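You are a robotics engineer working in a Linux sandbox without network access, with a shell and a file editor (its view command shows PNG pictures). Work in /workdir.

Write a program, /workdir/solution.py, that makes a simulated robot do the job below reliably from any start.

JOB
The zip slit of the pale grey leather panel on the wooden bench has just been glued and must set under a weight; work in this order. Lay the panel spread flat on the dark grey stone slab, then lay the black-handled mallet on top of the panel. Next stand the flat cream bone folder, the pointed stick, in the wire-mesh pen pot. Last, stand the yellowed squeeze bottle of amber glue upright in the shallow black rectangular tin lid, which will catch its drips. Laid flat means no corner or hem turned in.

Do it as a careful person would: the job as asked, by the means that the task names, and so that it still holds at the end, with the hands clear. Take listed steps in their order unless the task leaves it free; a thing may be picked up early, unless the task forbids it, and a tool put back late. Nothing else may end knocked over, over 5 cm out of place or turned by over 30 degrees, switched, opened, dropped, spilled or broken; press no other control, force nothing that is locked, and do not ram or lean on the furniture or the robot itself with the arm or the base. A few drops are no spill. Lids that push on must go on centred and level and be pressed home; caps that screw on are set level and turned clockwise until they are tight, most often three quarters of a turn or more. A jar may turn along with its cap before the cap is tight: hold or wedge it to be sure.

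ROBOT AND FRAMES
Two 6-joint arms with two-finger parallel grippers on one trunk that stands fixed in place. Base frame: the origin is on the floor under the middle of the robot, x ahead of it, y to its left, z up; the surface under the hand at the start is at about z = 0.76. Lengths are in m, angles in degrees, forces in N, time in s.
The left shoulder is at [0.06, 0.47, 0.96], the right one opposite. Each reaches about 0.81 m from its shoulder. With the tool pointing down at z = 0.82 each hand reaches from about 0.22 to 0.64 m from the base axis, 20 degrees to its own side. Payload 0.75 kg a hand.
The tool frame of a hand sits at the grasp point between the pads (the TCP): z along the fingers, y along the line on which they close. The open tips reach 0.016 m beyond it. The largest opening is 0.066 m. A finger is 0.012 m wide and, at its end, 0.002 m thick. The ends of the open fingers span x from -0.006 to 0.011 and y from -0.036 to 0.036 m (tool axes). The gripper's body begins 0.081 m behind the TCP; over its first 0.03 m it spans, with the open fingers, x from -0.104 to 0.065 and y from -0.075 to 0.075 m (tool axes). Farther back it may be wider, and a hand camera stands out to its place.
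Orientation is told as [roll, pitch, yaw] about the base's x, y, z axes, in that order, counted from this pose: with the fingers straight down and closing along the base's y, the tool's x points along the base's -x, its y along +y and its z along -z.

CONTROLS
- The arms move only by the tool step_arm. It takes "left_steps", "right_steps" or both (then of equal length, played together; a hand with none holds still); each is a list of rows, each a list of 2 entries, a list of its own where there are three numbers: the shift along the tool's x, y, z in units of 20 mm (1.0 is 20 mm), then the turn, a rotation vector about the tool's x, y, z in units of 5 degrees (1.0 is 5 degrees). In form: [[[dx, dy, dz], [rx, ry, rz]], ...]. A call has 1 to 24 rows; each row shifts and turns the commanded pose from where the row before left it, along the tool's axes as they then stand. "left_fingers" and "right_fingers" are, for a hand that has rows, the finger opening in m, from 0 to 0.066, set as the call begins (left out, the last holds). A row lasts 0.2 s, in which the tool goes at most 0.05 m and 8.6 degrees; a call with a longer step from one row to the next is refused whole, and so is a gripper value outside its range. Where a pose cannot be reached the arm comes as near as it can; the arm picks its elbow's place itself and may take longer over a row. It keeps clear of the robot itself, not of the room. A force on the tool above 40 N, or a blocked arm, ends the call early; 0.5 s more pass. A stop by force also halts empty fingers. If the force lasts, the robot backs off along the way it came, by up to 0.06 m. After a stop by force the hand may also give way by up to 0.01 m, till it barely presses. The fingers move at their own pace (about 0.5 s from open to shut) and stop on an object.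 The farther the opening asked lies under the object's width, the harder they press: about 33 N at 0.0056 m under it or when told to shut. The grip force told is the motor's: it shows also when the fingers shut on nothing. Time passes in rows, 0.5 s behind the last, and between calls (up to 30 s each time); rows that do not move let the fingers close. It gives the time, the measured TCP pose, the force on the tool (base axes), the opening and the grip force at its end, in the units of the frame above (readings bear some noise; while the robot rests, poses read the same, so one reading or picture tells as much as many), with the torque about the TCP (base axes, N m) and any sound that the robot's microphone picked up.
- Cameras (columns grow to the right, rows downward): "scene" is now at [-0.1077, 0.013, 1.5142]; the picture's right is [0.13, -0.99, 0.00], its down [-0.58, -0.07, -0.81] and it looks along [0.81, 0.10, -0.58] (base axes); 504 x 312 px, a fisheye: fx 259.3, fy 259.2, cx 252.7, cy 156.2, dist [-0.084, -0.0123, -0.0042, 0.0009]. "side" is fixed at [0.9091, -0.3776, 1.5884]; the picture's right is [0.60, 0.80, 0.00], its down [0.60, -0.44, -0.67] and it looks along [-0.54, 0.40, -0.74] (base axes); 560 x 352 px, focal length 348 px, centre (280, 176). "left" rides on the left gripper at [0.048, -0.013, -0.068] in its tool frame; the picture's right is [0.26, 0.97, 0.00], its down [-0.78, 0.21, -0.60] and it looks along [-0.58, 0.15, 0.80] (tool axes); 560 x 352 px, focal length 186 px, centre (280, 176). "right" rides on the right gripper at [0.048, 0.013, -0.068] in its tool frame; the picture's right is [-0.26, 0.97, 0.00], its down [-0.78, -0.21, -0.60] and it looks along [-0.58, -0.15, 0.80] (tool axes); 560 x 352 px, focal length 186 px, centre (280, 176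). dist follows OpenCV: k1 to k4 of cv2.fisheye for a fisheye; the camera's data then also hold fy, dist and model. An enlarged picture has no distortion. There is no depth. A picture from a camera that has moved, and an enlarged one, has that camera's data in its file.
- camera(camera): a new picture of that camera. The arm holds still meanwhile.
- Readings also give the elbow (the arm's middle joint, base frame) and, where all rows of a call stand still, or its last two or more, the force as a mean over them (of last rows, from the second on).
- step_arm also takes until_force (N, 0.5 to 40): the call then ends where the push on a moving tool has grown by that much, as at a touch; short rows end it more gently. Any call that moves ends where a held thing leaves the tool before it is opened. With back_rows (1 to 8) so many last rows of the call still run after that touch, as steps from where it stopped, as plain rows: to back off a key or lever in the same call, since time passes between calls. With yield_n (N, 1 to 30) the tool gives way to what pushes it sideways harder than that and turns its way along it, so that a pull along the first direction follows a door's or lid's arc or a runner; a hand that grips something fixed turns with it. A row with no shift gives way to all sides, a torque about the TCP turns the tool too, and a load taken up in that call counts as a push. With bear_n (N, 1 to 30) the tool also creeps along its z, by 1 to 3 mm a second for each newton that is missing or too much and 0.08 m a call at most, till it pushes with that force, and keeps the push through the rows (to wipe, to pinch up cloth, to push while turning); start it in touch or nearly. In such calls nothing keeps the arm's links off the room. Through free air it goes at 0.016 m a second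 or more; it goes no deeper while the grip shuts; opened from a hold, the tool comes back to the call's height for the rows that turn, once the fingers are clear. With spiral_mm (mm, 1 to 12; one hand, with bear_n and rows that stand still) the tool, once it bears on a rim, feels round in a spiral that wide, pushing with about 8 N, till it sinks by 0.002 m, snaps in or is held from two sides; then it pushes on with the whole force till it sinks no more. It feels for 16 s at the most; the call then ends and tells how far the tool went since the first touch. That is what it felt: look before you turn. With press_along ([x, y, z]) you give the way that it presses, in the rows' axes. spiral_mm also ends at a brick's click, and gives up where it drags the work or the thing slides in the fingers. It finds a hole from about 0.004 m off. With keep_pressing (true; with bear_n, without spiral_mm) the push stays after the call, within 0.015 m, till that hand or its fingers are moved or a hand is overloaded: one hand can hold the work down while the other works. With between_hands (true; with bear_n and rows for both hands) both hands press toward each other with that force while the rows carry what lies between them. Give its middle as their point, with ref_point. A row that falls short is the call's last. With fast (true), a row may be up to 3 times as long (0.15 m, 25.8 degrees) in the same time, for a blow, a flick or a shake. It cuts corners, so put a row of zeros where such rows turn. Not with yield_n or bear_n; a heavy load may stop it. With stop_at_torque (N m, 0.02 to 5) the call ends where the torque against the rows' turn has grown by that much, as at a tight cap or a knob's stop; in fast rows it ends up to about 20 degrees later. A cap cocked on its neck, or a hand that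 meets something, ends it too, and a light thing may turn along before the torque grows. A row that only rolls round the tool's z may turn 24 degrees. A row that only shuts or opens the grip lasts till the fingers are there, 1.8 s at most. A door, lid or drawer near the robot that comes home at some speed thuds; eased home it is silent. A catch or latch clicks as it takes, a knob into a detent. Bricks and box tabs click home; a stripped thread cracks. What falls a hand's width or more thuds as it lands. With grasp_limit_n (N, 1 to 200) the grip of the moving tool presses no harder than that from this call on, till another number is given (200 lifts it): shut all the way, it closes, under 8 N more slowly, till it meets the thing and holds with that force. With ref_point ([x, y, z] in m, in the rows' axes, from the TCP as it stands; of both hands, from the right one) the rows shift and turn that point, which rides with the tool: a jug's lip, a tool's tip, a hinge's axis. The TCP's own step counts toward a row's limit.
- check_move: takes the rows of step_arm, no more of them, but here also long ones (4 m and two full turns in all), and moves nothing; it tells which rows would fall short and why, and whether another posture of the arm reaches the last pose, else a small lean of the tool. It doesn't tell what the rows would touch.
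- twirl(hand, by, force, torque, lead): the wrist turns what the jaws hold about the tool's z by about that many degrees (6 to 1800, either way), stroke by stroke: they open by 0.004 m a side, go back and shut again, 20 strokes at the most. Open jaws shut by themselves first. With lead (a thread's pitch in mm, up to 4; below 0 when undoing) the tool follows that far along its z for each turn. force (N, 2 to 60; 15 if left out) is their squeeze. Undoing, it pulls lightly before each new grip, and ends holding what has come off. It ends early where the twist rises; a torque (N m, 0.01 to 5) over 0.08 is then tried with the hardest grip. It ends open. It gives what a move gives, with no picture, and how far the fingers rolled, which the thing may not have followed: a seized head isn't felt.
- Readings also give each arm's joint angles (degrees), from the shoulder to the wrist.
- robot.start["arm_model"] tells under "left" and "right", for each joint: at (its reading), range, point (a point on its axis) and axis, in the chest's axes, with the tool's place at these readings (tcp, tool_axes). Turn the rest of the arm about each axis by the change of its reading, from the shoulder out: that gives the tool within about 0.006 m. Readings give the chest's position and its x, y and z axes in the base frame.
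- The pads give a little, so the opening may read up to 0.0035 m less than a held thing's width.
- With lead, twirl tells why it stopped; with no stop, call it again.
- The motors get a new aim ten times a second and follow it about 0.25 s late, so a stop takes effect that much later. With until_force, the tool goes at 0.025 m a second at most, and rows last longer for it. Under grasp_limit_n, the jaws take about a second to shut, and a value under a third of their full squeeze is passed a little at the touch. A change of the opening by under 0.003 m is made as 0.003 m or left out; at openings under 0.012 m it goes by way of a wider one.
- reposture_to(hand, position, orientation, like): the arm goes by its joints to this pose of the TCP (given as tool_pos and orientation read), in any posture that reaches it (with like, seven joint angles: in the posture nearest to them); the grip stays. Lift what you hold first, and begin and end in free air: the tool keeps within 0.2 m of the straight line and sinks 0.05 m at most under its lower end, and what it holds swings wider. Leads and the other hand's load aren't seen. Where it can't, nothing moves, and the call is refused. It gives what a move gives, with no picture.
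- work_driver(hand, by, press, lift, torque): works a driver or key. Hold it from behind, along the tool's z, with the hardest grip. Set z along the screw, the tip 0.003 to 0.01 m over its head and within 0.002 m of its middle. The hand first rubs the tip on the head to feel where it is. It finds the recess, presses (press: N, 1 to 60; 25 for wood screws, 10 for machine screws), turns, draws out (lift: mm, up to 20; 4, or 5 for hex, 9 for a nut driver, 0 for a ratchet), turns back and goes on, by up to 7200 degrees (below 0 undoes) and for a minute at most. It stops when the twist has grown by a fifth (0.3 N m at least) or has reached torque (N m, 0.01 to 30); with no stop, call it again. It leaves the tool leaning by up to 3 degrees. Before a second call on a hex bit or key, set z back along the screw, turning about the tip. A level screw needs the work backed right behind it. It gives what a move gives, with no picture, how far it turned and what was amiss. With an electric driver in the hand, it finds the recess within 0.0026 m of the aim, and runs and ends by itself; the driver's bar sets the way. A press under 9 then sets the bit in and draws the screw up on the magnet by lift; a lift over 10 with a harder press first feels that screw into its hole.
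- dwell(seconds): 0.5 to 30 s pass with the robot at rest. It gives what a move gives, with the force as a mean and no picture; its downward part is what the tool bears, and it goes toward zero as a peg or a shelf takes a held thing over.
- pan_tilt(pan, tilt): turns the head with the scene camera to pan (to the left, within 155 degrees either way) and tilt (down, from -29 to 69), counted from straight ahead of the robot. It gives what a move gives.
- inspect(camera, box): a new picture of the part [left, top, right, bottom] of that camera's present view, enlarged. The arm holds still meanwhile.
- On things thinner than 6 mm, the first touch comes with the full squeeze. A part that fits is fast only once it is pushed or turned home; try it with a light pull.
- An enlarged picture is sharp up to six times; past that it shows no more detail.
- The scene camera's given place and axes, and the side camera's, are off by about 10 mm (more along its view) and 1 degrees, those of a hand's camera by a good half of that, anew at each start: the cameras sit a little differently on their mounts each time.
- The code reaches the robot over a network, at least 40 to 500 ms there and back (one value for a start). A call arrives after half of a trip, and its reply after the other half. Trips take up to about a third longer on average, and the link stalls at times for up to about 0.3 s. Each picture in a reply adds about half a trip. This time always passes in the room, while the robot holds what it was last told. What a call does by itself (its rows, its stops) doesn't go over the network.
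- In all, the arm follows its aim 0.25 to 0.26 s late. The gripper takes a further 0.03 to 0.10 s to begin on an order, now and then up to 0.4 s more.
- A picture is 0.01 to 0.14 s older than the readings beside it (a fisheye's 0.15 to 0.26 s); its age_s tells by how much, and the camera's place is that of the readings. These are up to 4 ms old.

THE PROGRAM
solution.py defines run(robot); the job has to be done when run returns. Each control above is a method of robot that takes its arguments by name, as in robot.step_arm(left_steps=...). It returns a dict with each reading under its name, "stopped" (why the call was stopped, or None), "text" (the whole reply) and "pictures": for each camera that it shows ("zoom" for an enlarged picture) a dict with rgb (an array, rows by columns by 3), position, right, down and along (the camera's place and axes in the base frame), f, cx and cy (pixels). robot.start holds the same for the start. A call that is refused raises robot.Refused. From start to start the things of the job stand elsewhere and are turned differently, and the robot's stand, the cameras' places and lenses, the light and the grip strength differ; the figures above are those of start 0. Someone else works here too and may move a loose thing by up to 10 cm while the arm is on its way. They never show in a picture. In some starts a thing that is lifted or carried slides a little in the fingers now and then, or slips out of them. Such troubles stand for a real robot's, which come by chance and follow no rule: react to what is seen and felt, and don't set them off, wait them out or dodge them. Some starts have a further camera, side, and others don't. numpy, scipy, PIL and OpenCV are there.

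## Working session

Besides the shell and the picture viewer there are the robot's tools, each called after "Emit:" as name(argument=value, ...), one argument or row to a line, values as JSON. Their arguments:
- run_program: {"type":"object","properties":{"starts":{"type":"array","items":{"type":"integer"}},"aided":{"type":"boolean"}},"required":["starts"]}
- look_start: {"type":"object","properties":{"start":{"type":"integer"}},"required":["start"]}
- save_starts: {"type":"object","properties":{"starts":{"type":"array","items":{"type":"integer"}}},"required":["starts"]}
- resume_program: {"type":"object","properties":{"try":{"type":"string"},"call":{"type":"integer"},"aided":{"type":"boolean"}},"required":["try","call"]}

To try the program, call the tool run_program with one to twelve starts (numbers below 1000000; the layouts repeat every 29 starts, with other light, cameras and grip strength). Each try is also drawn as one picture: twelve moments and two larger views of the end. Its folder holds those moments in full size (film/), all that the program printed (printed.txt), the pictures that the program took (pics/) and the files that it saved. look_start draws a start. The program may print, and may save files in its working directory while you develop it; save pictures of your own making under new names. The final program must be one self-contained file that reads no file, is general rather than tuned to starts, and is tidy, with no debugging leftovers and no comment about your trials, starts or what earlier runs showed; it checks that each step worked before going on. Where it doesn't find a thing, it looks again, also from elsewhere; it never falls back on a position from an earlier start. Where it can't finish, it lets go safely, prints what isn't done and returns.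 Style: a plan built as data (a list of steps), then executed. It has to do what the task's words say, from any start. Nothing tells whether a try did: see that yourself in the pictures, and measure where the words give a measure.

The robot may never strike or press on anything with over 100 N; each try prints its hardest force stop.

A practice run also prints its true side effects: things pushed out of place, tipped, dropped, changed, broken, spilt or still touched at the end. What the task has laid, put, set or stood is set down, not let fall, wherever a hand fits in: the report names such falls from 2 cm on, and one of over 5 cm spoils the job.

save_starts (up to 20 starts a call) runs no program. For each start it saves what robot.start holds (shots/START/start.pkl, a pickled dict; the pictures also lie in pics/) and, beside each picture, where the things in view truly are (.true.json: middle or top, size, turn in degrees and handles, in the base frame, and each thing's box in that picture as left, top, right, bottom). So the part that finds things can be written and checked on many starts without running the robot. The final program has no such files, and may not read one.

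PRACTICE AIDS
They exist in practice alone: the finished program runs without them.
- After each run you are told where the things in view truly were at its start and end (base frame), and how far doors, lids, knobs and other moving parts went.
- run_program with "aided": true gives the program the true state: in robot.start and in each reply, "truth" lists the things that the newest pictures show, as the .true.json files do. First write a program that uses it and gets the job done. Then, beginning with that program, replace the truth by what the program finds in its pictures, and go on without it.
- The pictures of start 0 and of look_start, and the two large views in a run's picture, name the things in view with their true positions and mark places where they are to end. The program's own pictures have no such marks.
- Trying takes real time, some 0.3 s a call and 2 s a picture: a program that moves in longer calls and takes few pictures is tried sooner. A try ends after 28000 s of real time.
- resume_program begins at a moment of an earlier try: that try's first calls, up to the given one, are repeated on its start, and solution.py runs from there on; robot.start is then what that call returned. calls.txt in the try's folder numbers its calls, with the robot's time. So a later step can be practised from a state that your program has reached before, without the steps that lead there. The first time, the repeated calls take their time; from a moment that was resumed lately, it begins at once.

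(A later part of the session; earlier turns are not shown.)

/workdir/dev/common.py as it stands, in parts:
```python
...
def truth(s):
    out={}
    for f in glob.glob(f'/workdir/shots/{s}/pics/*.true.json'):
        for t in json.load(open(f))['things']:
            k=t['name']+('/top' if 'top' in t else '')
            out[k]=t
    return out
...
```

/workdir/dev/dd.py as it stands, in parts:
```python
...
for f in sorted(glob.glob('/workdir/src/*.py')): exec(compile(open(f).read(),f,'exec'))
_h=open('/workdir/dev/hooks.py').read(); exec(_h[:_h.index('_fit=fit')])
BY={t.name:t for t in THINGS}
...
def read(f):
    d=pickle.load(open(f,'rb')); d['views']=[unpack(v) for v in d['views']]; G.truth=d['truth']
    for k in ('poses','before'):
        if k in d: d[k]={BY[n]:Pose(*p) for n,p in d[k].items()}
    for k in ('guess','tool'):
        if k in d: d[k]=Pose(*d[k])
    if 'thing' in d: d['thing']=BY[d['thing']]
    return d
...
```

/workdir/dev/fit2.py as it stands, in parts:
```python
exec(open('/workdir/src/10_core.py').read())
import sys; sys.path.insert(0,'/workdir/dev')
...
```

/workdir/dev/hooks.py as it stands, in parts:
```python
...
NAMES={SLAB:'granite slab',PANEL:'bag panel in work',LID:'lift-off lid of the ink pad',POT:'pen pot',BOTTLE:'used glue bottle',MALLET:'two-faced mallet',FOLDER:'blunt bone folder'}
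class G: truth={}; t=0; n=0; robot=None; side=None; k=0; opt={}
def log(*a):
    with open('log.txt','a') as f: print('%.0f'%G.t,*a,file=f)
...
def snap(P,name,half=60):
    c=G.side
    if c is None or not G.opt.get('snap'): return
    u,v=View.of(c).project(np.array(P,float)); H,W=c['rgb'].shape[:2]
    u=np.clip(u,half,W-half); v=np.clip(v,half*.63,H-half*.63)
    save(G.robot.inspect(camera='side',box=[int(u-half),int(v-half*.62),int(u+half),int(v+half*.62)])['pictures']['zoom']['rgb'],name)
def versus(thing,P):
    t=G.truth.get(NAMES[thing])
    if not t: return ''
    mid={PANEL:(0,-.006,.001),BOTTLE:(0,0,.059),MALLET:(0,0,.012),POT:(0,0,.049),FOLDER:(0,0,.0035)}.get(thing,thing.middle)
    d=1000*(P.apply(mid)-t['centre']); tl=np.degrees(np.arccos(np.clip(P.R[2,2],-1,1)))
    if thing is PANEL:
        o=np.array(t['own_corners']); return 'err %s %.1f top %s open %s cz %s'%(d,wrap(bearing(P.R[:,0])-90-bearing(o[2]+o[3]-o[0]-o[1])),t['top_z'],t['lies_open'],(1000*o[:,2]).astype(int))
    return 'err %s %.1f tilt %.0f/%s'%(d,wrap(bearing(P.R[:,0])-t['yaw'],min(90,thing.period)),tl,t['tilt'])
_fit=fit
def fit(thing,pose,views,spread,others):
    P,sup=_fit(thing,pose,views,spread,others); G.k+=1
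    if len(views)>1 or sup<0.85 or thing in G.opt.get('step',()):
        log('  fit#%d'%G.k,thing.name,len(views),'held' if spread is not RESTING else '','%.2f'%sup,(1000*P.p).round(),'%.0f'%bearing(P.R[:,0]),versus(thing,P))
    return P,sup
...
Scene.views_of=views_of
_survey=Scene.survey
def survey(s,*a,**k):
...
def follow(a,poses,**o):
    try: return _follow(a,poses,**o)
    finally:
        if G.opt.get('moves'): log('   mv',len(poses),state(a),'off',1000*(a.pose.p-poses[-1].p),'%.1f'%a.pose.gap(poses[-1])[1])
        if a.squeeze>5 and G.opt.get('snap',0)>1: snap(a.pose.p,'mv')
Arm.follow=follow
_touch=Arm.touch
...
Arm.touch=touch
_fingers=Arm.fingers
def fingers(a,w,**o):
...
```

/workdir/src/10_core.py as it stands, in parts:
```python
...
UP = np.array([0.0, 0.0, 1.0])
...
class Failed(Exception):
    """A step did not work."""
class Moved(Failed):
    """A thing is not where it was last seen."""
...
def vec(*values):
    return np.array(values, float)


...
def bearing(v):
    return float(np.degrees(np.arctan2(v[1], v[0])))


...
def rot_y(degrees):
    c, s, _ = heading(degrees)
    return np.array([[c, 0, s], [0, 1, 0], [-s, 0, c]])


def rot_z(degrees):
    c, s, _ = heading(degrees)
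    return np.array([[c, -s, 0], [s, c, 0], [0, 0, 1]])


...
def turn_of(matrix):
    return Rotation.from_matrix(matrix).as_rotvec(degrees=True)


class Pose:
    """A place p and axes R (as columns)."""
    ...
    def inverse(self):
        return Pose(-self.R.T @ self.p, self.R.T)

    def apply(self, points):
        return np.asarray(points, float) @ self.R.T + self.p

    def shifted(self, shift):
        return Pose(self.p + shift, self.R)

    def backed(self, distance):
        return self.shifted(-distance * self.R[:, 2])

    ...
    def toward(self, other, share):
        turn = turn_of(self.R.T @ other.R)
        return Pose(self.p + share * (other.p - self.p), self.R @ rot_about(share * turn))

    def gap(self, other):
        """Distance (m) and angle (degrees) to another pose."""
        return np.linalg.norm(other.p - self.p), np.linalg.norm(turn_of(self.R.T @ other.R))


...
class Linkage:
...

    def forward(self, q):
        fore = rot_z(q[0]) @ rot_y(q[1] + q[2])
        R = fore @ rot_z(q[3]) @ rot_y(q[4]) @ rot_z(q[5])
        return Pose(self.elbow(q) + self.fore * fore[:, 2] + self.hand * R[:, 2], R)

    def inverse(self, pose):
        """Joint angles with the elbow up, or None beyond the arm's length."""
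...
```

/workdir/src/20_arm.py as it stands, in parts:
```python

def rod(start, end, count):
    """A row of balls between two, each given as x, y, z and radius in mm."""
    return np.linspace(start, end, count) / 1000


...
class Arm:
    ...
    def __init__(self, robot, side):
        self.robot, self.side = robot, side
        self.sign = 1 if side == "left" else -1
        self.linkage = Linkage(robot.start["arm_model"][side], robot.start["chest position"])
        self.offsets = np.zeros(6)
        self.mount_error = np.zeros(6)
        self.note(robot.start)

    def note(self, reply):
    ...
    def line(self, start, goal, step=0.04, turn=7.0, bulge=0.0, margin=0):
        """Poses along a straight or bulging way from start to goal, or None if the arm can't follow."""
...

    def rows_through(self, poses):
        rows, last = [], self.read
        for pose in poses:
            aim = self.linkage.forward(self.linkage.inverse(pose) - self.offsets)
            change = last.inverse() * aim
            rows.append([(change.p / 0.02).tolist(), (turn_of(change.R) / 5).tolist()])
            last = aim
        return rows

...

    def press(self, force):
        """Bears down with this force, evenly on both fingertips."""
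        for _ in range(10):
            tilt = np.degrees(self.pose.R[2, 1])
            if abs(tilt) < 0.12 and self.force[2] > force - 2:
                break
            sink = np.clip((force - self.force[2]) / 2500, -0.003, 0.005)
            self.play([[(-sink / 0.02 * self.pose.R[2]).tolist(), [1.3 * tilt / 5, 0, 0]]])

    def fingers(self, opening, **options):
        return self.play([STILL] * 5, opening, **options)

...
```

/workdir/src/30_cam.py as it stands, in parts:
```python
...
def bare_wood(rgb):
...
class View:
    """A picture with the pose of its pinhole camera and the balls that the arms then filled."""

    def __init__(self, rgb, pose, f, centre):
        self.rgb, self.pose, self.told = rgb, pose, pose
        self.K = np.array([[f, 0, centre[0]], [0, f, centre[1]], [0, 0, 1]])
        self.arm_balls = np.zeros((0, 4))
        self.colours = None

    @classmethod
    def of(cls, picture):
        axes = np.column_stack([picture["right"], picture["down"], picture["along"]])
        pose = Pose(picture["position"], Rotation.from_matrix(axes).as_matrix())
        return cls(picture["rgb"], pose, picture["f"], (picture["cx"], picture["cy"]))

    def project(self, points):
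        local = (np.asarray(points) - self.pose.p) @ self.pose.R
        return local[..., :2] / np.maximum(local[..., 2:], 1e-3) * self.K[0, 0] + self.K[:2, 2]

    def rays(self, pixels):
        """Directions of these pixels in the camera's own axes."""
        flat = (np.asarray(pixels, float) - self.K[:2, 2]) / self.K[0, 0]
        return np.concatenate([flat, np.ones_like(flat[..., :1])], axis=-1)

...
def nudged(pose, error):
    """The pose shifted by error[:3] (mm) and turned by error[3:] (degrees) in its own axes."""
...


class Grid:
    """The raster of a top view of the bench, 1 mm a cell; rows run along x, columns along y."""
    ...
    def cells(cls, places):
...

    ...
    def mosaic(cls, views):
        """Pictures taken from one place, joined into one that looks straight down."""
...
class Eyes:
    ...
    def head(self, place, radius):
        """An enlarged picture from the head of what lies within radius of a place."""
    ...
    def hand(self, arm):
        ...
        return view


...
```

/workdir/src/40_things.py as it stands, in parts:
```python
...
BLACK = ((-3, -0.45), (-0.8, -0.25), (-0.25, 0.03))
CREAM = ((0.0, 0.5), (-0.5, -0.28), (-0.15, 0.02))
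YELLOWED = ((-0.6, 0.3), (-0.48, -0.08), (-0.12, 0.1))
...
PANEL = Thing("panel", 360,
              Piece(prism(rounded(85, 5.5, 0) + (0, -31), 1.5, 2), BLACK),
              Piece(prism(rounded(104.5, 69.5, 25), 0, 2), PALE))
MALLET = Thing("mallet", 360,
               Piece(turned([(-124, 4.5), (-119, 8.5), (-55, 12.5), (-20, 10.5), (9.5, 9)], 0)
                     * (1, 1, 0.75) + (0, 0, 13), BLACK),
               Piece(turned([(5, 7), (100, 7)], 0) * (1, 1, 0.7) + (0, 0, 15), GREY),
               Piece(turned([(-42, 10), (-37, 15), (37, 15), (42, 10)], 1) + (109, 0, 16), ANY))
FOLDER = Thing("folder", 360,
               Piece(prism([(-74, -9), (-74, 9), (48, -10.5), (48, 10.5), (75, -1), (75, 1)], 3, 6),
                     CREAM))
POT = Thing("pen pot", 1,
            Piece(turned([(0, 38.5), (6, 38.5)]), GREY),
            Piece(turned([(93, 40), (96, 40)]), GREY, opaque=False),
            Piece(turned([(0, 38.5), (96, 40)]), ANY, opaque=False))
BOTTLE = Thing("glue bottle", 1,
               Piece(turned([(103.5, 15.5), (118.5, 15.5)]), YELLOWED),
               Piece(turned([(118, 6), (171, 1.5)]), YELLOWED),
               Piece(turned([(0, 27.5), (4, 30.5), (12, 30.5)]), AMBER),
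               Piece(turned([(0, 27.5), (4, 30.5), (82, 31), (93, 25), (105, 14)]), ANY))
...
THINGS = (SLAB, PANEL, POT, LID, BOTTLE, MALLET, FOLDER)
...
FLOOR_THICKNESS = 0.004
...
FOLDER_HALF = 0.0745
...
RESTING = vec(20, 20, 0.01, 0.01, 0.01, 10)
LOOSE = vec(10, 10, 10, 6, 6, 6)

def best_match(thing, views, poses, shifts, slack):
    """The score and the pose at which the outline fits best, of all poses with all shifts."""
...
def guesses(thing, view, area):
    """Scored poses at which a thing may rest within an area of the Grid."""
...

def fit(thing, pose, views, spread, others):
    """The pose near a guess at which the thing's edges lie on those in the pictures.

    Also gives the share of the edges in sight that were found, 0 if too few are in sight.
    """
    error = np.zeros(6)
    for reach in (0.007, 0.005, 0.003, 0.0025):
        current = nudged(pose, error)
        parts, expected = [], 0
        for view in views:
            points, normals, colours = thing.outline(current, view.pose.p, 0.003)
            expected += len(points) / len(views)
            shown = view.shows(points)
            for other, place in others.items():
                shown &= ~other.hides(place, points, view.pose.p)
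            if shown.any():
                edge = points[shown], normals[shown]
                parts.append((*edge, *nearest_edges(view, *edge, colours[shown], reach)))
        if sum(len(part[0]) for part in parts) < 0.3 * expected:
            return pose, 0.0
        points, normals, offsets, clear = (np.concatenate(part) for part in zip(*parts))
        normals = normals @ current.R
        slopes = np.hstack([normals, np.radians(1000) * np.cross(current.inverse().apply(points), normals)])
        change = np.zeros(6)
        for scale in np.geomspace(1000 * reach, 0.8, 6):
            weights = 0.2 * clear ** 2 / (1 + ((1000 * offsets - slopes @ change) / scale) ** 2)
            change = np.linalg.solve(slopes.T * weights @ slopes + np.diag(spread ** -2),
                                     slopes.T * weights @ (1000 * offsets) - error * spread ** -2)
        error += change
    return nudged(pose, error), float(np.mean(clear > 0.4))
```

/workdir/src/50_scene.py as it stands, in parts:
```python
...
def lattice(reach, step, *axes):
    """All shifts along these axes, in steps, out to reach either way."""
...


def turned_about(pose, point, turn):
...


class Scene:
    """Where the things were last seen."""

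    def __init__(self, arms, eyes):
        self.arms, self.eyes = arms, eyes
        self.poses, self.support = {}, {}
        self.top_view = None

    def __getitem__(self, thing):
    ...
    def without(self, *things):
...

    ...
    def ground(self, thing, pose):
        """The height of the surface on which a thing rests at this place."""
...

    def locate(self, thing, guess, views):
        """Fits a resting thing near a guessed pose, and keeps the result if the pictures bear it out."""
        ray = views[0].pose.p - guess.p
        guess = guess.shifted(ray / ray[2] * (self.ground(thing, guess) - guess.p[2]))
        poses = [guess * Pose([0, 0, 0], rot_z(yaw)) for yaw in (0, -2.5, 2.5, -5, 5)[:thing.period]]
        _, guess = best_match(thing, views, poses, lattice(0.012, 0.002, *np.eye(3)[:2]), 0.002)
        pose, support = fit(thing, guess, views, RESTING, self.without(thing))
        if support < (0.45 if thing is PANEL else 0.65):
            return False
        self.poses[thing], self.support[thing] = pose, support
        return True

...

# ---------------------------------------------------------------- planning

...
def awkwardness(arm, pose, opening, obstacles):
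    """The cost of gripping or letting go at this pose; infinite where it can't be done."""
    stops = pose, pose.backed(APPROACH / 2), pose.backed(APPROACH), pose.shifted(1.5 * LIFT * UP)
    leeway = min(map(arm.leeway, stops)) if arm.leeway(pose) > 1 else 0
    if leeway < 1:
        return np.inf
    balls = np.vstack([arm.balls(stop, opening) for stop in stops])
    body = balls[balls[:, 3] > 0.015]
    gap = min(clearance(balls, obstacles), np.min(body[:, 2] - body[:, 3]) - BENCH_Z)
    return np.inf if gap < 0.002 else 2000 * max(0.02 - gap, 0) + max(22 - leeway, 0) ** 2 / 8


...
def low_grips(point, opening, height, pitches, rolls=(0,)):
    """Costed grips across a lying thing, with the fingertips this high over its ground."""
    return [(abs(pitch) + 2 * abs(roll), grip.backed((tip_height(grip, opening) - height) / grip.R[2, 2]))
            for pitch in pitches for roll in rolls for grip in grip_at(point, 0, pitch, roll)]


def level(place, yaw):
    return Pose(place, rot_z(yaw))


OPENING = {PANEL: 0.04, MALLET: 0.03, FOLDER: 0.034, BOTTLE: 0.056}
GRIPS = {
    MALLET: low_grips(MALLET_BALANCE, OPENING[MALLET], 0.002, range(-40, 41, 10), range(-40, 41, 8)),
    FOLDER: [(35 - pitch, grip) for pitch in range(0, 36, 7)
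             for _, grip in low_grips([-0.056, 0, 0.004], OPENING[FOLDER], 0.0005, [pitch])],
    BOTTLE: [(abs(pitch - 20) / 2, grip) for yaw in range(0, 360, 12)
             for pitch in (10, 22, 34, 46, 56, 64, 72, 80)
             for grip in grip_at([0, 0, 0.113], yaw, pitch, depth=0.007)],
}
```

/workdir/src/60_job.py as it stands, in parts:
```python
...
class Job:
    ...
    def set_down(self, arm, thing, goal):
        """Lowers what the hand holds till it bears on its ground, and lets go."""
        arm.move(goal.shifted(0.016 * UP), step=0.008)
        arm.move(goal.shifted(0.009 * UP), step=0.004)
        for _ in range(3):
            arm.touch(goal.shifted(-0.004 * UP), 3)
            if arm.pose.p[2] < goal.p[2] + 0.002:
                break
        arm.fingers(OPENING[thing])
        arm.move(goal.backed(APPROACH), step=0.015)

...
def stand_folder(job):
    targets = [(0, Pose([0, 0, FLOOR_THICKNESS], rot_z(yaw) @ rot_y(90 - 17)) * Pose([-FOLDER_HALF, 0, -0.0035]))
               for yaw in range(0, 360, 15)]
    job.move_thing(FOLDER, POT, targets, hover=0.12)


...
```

View /workdir/dev/v.png

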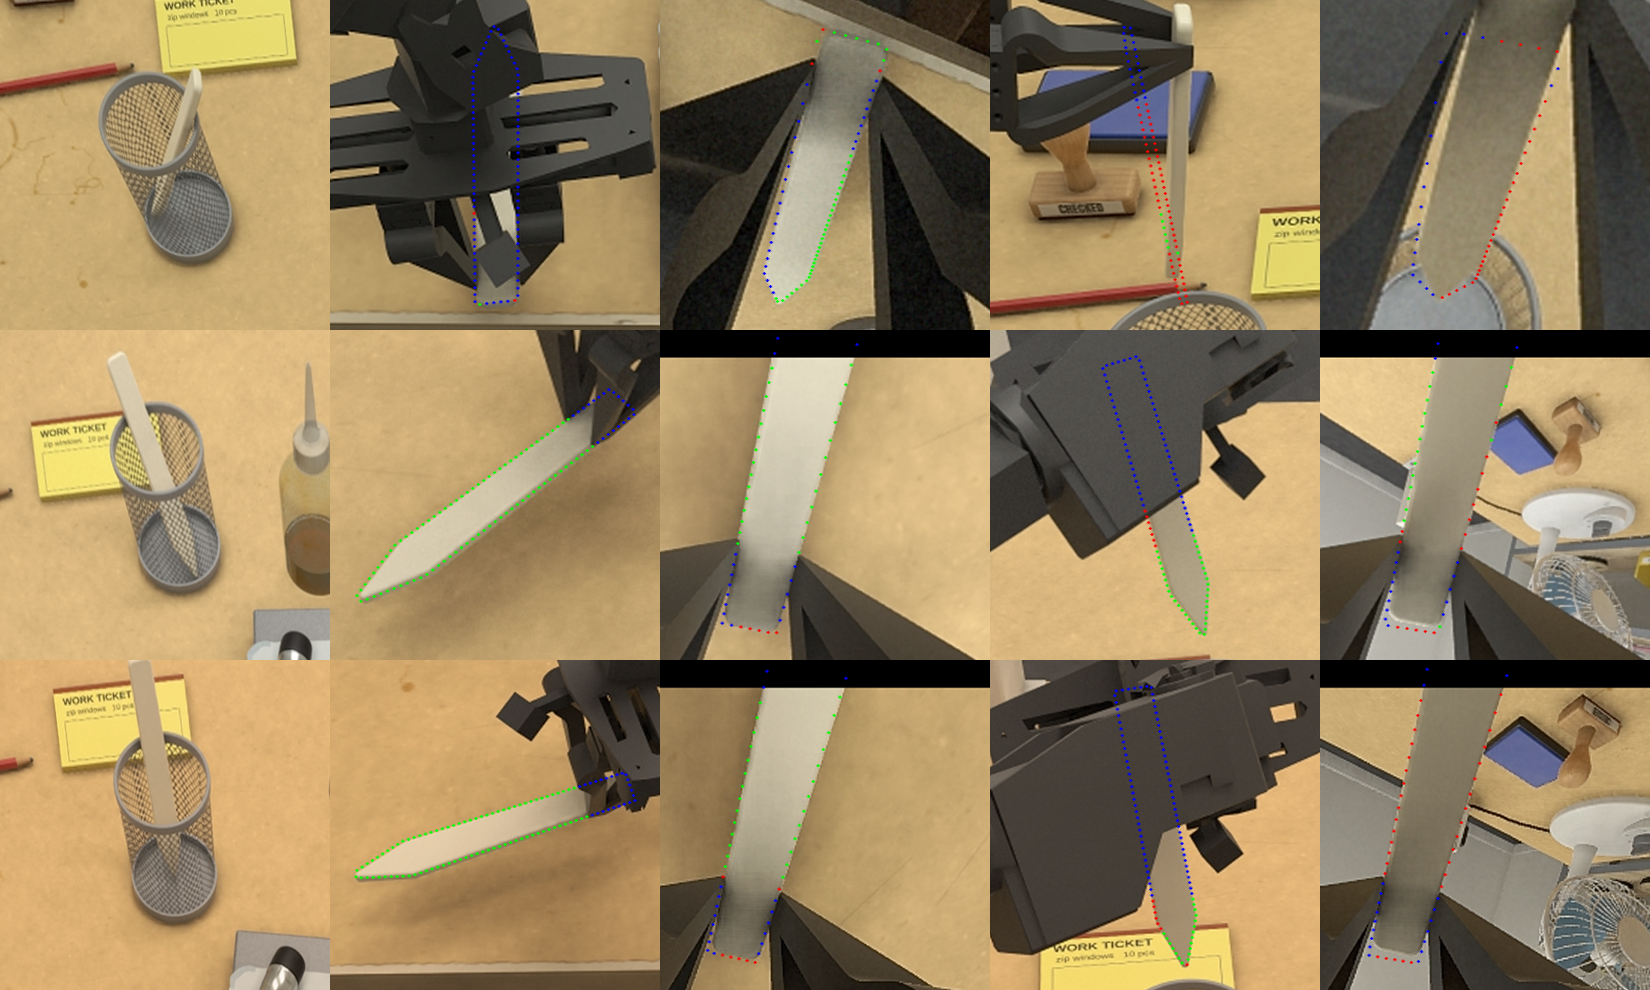

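```bash
cd /workdir && python3 - <<'E'
s=open('/workdir/src/10_core.py').read()
s=s.replace('''    def forward(self, q):
        fore = rot_z(q[0]) @ rot_y(q[1] + q[2])
        R = fore @ rot_z(q[3]) @ rot_y(q[4]) @ rot_z(q[5])
        return Pose(self.elbow(q) + self.fore * fore[:, 2] + self.hand * R[:, 2], R)
''','''    def wrist(self, q):
        return self.elbow(q) + self.fore * (rot_z(q[0]) @ rot_y(q[1] + q[2]))[:, 2]

    def forward(self, q):
        R = rot_z(q[0]) @ rot_y(q[1] + q[2]) @ rot_z(q[3]) @ rot_y(q[4]) @ rot_z(q[5])
        return Pose(self.wrist(q) + self.hand * R[:, 2], R)
''')
open('/workdir/src/10_core.py','w').write(s)

s=open('/workdir/src/20_arm.py').read()
old=s[s.index("    def rows_through("):s.index("    def press(")]
s=s.replace(old,'''    def staggered(self, poses):
        """The same way, but with shoulder and elbow taking turns where the arm is nearly straight.

        There the friction of both, turning against each other, would read as a hard push.
        """
        path = []
        for start, end in zip([self.pose] + poses, poses):
            ends = np.array([self.linkage.inverse(start), self.linkage.inverse(end)])
            shoulder, elbow = (ends[1] - ends[0])[1:3]
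            limit = STRETCHED if elbow > 0 else STRETCHED - 12
            if shoulder * elbow > 0 or abs(elbow) < 2 or ends[:, 2].min() > limit:
                path.append(end)
                continue
            marks, joints = np.linspace(*ends, int(abs(shoulder) / 4) + 2), []
            for before, after in zip(marks, marks[1:]):
                corner = (before + after) / 2
                corner[1:3] = np.minimum(before, after)[1:3]
                joints += [*np.linspace(before, corner, 4)[1:], *np.linspace(corner, after, 4)[1:]]
            for index, q in enumerate(joints, 1):
                axes = start.toward(end, index / len(joints)).R
                path.append(Pose(self.linkage.wrist(q), axes).backed(-self.linkage.hand))
        return path

    def rows_through(self, poses):
        """Rows along these poses. A joint that turns back is led by most of its friction's slack."""
        rows, last, before, lead = [], self.read, self.read_joints, np.zeros(6)
        for pose in self.staggered(poses):
            q = self.linkage.inverse(pose) - self.offsets
            ways = np.sign(q - before) * (abs(q - before) > 0.05)
            if q[2] < STRETCHED and ways[1] * ways[2] == 0:
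                ways[1:3] = ways[1] + ways[2]
            ways = np.where(ways, ways, self.ways)
            reach = np.linalg.norm((self.linkage.wrist(q) - self.linkage.shoulder)[:2])
            lead += (ways - self.ways) * vec(0.08, 2.1 * reach, 1.1 * reach, 0.1, 0.25, 0.1)
            aim = self.linkage.forward(q + lead)
            count = int(max(np.divide(last.gap(aim), (0.048, 8.4)))) + 1
            for stop in [last.toward(aim, (part + 1) / count) for part in range(count)]:
                change, last = last.inverse() * stop, stop
                rows.append([(change.p / 0.02).tolist(), (turn_of(change.R) / 5).tolist()])
            before, self.ways = q, ways
        return rows

    def play(self, rows, opening=None, **options):
        """Runs the rows; gives the reason if they were stopped."""
        if opening is not None:
            options[f"{self.side}_fingers"] = opening
        for at in range(0, len(rows), 24):
            options[f"{self.side}_steps"] = rows[at:at + 24]
            reply = self.robot.step_arm(**options)
            self.note(reply)
            if reply["stopped"]:
                self.ways = np.zeros(6)
                return reply["stopped"]
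        return None

    def follow(self, poses, **options):
        """Goes along the poses. A stop of the nearly straight arm may be mere friction: it goes on."""
        for _ in range(4):
            stopped = self.play(self.rows_through(poses), **options)
            if not stopped:
                return
            if "force" not in stopped or self.read_joints[2] > STRETCHED + 8:
                break
            gaps = [np.dot(self.pose.gap(pose), (1, 0.003)) for pose in poses]
            poses = poses[np.argmin(gaps):]
        raise Failed(f"the {self.side} arm {stopped}")

    def move(self, goal, step=0.04, turn=7.0, **options):
        poses = self.line(self.pose, goal, step, turn, margin=-5)
        if poses is None:
            raise Failed(f"the {self.side} hand cannot reach {goal.p.round(3)}")
        self.follow(poses, **options)

''')
s=s.replace("        self.mount_error = np.zeros(6)\n","        self.mount_error = np.zeros(6)\n        self.ways = np.zeros(6)\n")
s=s.replace("def rod(","STRETCHED = 62  # below this elbow reading the arm counts as nearly straight\n\n\ndef rod(")
open('/workdir/src/20_arm.py','w').write(s)

s=open('/workdir/src/40_things.py').read()
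s=s.replace("CREAM = ((0.0, 0.5), (-0.5, -0.28), (-0.15, 0.02))","CREAM = ((-0.6, 0.5), (-0.48, -0.22), (-0.15, 0.02))")
s=s.replace("LOOSE = vec(10, 10, 10, 6, 6, 6)","""LOOSE = vec(5, 5, 5, 10, 5, 5)
HELD = {MALLET: vec(4, 1, 1, 3, 3, 0.7), FOLDER: vec(4, 0.5, 0.5, 1, 3, 0.5),
        BOTTLE: vec(1, 1, 3, 3, 3, 1)}""")
s=s.replace("def fit(thing, pose, views, spread, others):","def fit(thing, pose, views, spread, others, pivot=(0, 0, 0)):")
s=s.replace("    error = np.zeros(6)\n    for reach","    error, pivot = np.zeros(6), Pose(pivot)\n    for reach").replace("current = nudged(pose, error)","current = nudged(pose * pivot, error) * pivot.inverse()").replace("return nudged(pose, error), float","return nudged(pose * pivot, error) * pivot.inverse(), float")
s=s.replace("        slopes = np.hstack([normals, np.radians(1000) * np.cross(current.inverse().apply(points), normals)])","        levers = (current * pivot).inverse().apply(points)\n        slopes = np.hstack([normals, np.radians(1000) * np.cross(levers, normals)])")
open('/workdir/src/40_things.py','w').write(s)

s=open('/workdir/src/50_scene.py').read()
old=s[s.index("    def locate("):s.index("# ---------------------------------------------------------------- planning")]
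s=s.replace(old,'''    def keep(self, thing, pose, support):
        """Notes a fitted pose if the pictures bear it out."""
        found = support > (0.45 if thing is PANEL else 0.65)
        if found:
            self.poses[thing], self.support[thing] = pose, support
        return found

    def locate(self, thing, guess, views):
        """Looks for a resting thing near a guessed pose."""
        ray = views[0].pose.p - guess.p
        place = guess.p + ray / ray[2] * (self.ground(thing, guess) - guess.p[2])
        turns = (0, -2.5, 2.5, -5, 5)[:thing.period]
        poses = [level(place, bearing(guess.R[:, 0]) + turn) for turn in turns]
        _, guess = best_match(thing, views, poses, lattice(0.012, 0.002, *np.eye(3)[:2]), 0.002)
        return self.keep(thing, *fit(thing, guess, views, RESTING, self.without(thing)))

    def locate_in_pot(self, view):
        """Looks for the folder leaning in the pen pot."""
        poses = [self[POT] * leaning_folder(yaw, lean)
                 for yaw in range(0, 360, 10) for lean in (14, 20, 25, 30, 35)]
        score, guess = best_match(FOLDER, [view], poses, lattice(0.009, 0.003, *np.eye(3)[:2]), 0.003)
        return score > 0.4 and self.keep(FOLDER, *fit(FOLDER, guess, [view], LOOSE, {}))

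    def search(self, thing, view, area):
        if thing is FOLDER and POT in self.poses and self.locate_in_pot(view):
            return True
        best = sorted(guesses(thing, view, area), key=first, reverse=True)[:3]
        return any(self.locate(thing, guess, [view]) for score, guess in best if score > 0.3)

    def survey(self, needed):
        """Looks over the whole bench; what is needed and not seen is sought with the hands' cameras."""
        self.top_view = Grid.mosaic(self.eyes.survey())
        wood = cv2.erode(np.uint8(bare_wood(self.top_view.rgb)), np.ones((9, 9), np.uint8))
        bench = cv2.fillConvexPoly(wood * 0, cv2.convexHull(cv2.findNonZero(wood)), 1) > 0
        bench &= Grid.within(vec(0.25, -0.1, 0), 0.7)
        for thing in THINGS:
            if thing in self.poses and (self[thing].R[2, 2] < 0.9
                                        or not self.locate(thing, self[thing], [self.top_view])):
                del self.poses[thing]
        for thing in THINGS:
            if thing not in self.poses:
                self.search(thing, self.top_view, bench)

    def views_of(self, thing, pose, arm):
        return [self.eyes.head(pose.apply(thing.middle), thing.radius + 0.04), self.eyes.hand(arm)]

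    def confirm(self, thing, arm):
        """The thing's pose, from a fresh look with the head and a hand."""
        if not self.locate(thing, self[thing], self.views_of(thing, self[thing], arm)):
            raise Moved(f"the {thing.name} is no longer where it was")
        return self[thing]

    def grip_seen(self, thing, arm, grip):
        """The tool's pose on the thing that it holds, as the cameras show it now."""
        tool, others = arm.pose, self.without(thing)
        guess, pads = tool * grip.inverse(), grip.backed(-0.008).p
        views = self.views_of(thing, guess, arm)
        pose, support = fit(thing, guess, views, HELD[thing], others, pads)
        if support < 0.85:
            poses = [turned_about(guess, guess.apply(pads), angle * tool.R[:, 1])
                     for angle in range(-42, 43, 3)]
            shifts = lattice(0.03, 0.002, guess.R[:, 2 if thing is BOTTLE else 0])
            slid = fit(thing, best_match(thing, views, poses, shifts, 0.003)[1], views, HELD[thing],
                       others, pads)
            if slid[1] > support + 0.1:
                pose, support = slid
        return pose.inverse() * tool if support > 0.6 else grip


''')
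s=s.replace('''def level(place, yaw):
    return Pose(place, rot_z(yaw))


''','')
s=s.replace('''class Scene:''','''def level(place, yaw):
    return Pose(place, rot_z(yaw))


def leaning_folder(yaw, lean, gap=0.0):
    """The folder's pose in the pot's axes: its point on the floor, its face this far from the rim."""
    foot = 0.092 * np.tan(np.radians(lean)) - 0.033 + gap
    return (level([0, 0, 0], yaw) * Pose([foot, 0, FLOOR_THICKNESS], rot_y(90 - lean))
            * Pose([-FOLDER_HALF, 0, -0.0035]))


class Scene:''')
s=s.replace("    return np.inf if gap < 0.002 else 2000 * max(0.02 - gap, 0) + max(22 - leeway, 0) ** 2 / 8","""    if gap < 0.002:
        return np.inf
    stretch = max(STRETCHED - arm.linkage.inverse(pose)[2], 0)
    return 2000 * max(0.02 - gap, 0) + max(22 - leeway, 0) ** 2 / 8 + stretch + stretch ** 2 / 15""")
s=s.replace("(abs(pitch) + 2 * abs(roll),","(abs(pitch) + 1.5 * abs(roll),")
open('/workdir/src/50_scene.py','w').write(s)

s=open('/workdir/src/30_cam.py').read()
s=s.replace('''    @classmethod
    def warp(''','''    @classmethod
    def within(cls, place, radius):
        middle = tuple(int(v) for v in cls.cells(place))
        return cv2.circle(np.zeros(cls.SHAPE, np.uint8), middle, int(radius / cls.CELL), 1, -1) > 0

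    @classmethod
    def warp(''')
open('/workdir/src/30_cam.py','w').write(s)

s=open('/workdir/src/60_job.py').read()
old=s[s.index("        arm.move(goal.shifted(0.016 * UP)"):s.index("        arm.fingers(OPENING[thing])\n        arm.move(goal.backed")]
s=s.replace(old,'''        for height, step in ((0.016, 0.008), (0.006, 0.004), (-0.002, 0.002)):
            arm.move(goal.shifted(height * UP), step=step, turn=3)
        if arm.pose.p[2] > goal.p[2] + 0.002:
            arm.move(goal, step=0.002)
''')
s=s.replace('''    targets = [(0, Pose([0, 0, FLOOR_THICKNESS], rot_z(yaw) @ rot_y(90 - 17)) * Pose([-FOLDER_HALF, 0, -0.0035]))
               for yaw in range(0, 360, 15)]''','''    targets = [(0, leaning_folder(yaw, 16, gap=0.005).shifted(0.002 * UP)) for yaw in range(0, 360, 15)]''')
open('/workdir/src/60_job.py','w').write(s)

s=open('/workdir/dev/hooks.py').read()
old=s[s.index("_touch="):s.index("_fingers=")]
s=s.replace(old,'')
s=s.replace("def fit(thing,pose,views,spread,others):\n    P,sup=_fit(thing,pose,views,spread,others)","def fit(thing,pose,views,spread,*r):\n    P,sup=_fit(thing,pose,views,spread,*r)")
s=s.replace("_survey=Scene.survey","""_gs=Scene.grip_seen
def grip_seen(s,thing,arm,grip):
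    r=_gs(s,thing,arm,grip); log('  HELD',thing.name,'before:',versus(thing,arm.pose*grip.inverse()),'after:',versus(thing,arm.pose*r.inverse()),'w%.1f'%(1000*arm.opening)); return r
Scene.grip_seen=grip_seen
_survey=Scene.survey""")
s=s.replace("'%.1f'%a.pose.gap(poses[-1])[1])","'%.1f'%a.pose.gap(poses[-1])[1],'e%d'%a.read_joints[2])")
s=s.replace("snap(a.pose.p,'mv')","snap(a.pose.p,'mv')\n        if G.opt.get('watch') and POT in G.opt.get('step',()): G.robot.camera(camera=a.side); log('     ',*[(G.truth[NAMES[t]]['centre'],G.truth[NAMES[t]]['tilt']) for t in (POT,FOLDER)])")
open('/workdir/dev/hooks.py','w').write(s)
E
cat > dev/t1.py <<'E'
def tweak():
    G.opt.update(snap=1,moves=1,watch=1)
E
python3 dev/plantest.py '(0,4,6,8,14,17,21)' | cut -d'|' -f1,3-
cat > /tmp/d.py <<'E'
exec(open('/workdir/dev/dd.py').read())
for s in (11,25,4,14):
  F=sorted(glob.glob(f'runs/012_start{s}/d*survey.pkl'))
  for f in (F[0],F[-1]):
    d=read(f); v=d['views'][0]; t=time.time()
    poses = [d['poses'][POT] * leaning_folder(yaw, lean) for yaw in range(0, 360, 10) for lean in (14, 20, 25, 30, 35)]
    sc,g=best_match(FOLDER,[v],poses,lattice(0.009, 0.003, *np.eye(3)[:2]),0.003); P,sup=fit(FOLDER,g,[v],LOOSE,{}); print(s,round(sc,2),round(sup,2),versus(FOLDER,P),round(time.time()-t,1))
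E
python3 /tmp/d.py
```

```text
0 l0/0 | l40/0 h6 n20 t40 | l14/0 h15 n23 t60 | l80/0 h3 n22 t80 3s
4 r0/0 | r37/30 h6 n29 t37 | l14/0 h15 n29 t60 | r46/0 h3 n20 t46 3s
6 r0/0 | r20/0 h6 n18 t20 | l7/0 h15 n25 t67 | r72/0 h3 n19 t72 2s
8 r0/0 | r48/36 h6 n23 t48 | l21/0 h15 n33 t53 | r80/0 h3 n22 t80 3s
14 r0/0 | r41/36 h7 n21 t41 | l21/0 h12 n28 t53 | r80/0 h3 n19 t80 2s
17 l24/0 | r43/15 h6 n25 t43 | l35/0 h12 n33 t39 | l56/0 h3 n24 t56 RELAY r22/0 h3 n17 t22 9s
21 r0/0 | r43/15 h6 n23 t43 | l0/0 h12 n30 t74 | r46/0 h3 n28 t46 3s
11 0.45 0.8 err [179.6  99.2  62.1] 39.2 tilt 54/0 0.2
11 0.63 0.99 err [ 3.8 -3.  -0.9] -1.9 tilt 56/55 0.2
25 0.45 0.88 err [208.1 -58.4  61.9] -8.5 tilt 53/0 0.2
25 0.67 0.96 err [ 0.3  7.7 -0.6] 2.6 tilt 59/55 0.2
4 0.48 0.88 err [193.7 -98.3  61.5] -39.9 tilt 54/0 0.2
4 0.71 0.98 err [ 1.2  2.4 -1.4] 0.1 tilt 71/72 0.2
14 0.41 0.9 err [182.9 112.   60.9] 41.5 tilt 53/0 0.2
14 0.43 0.9 err [182.9 111.9  60.9] 40.9 tilt 53/0 0.2
```

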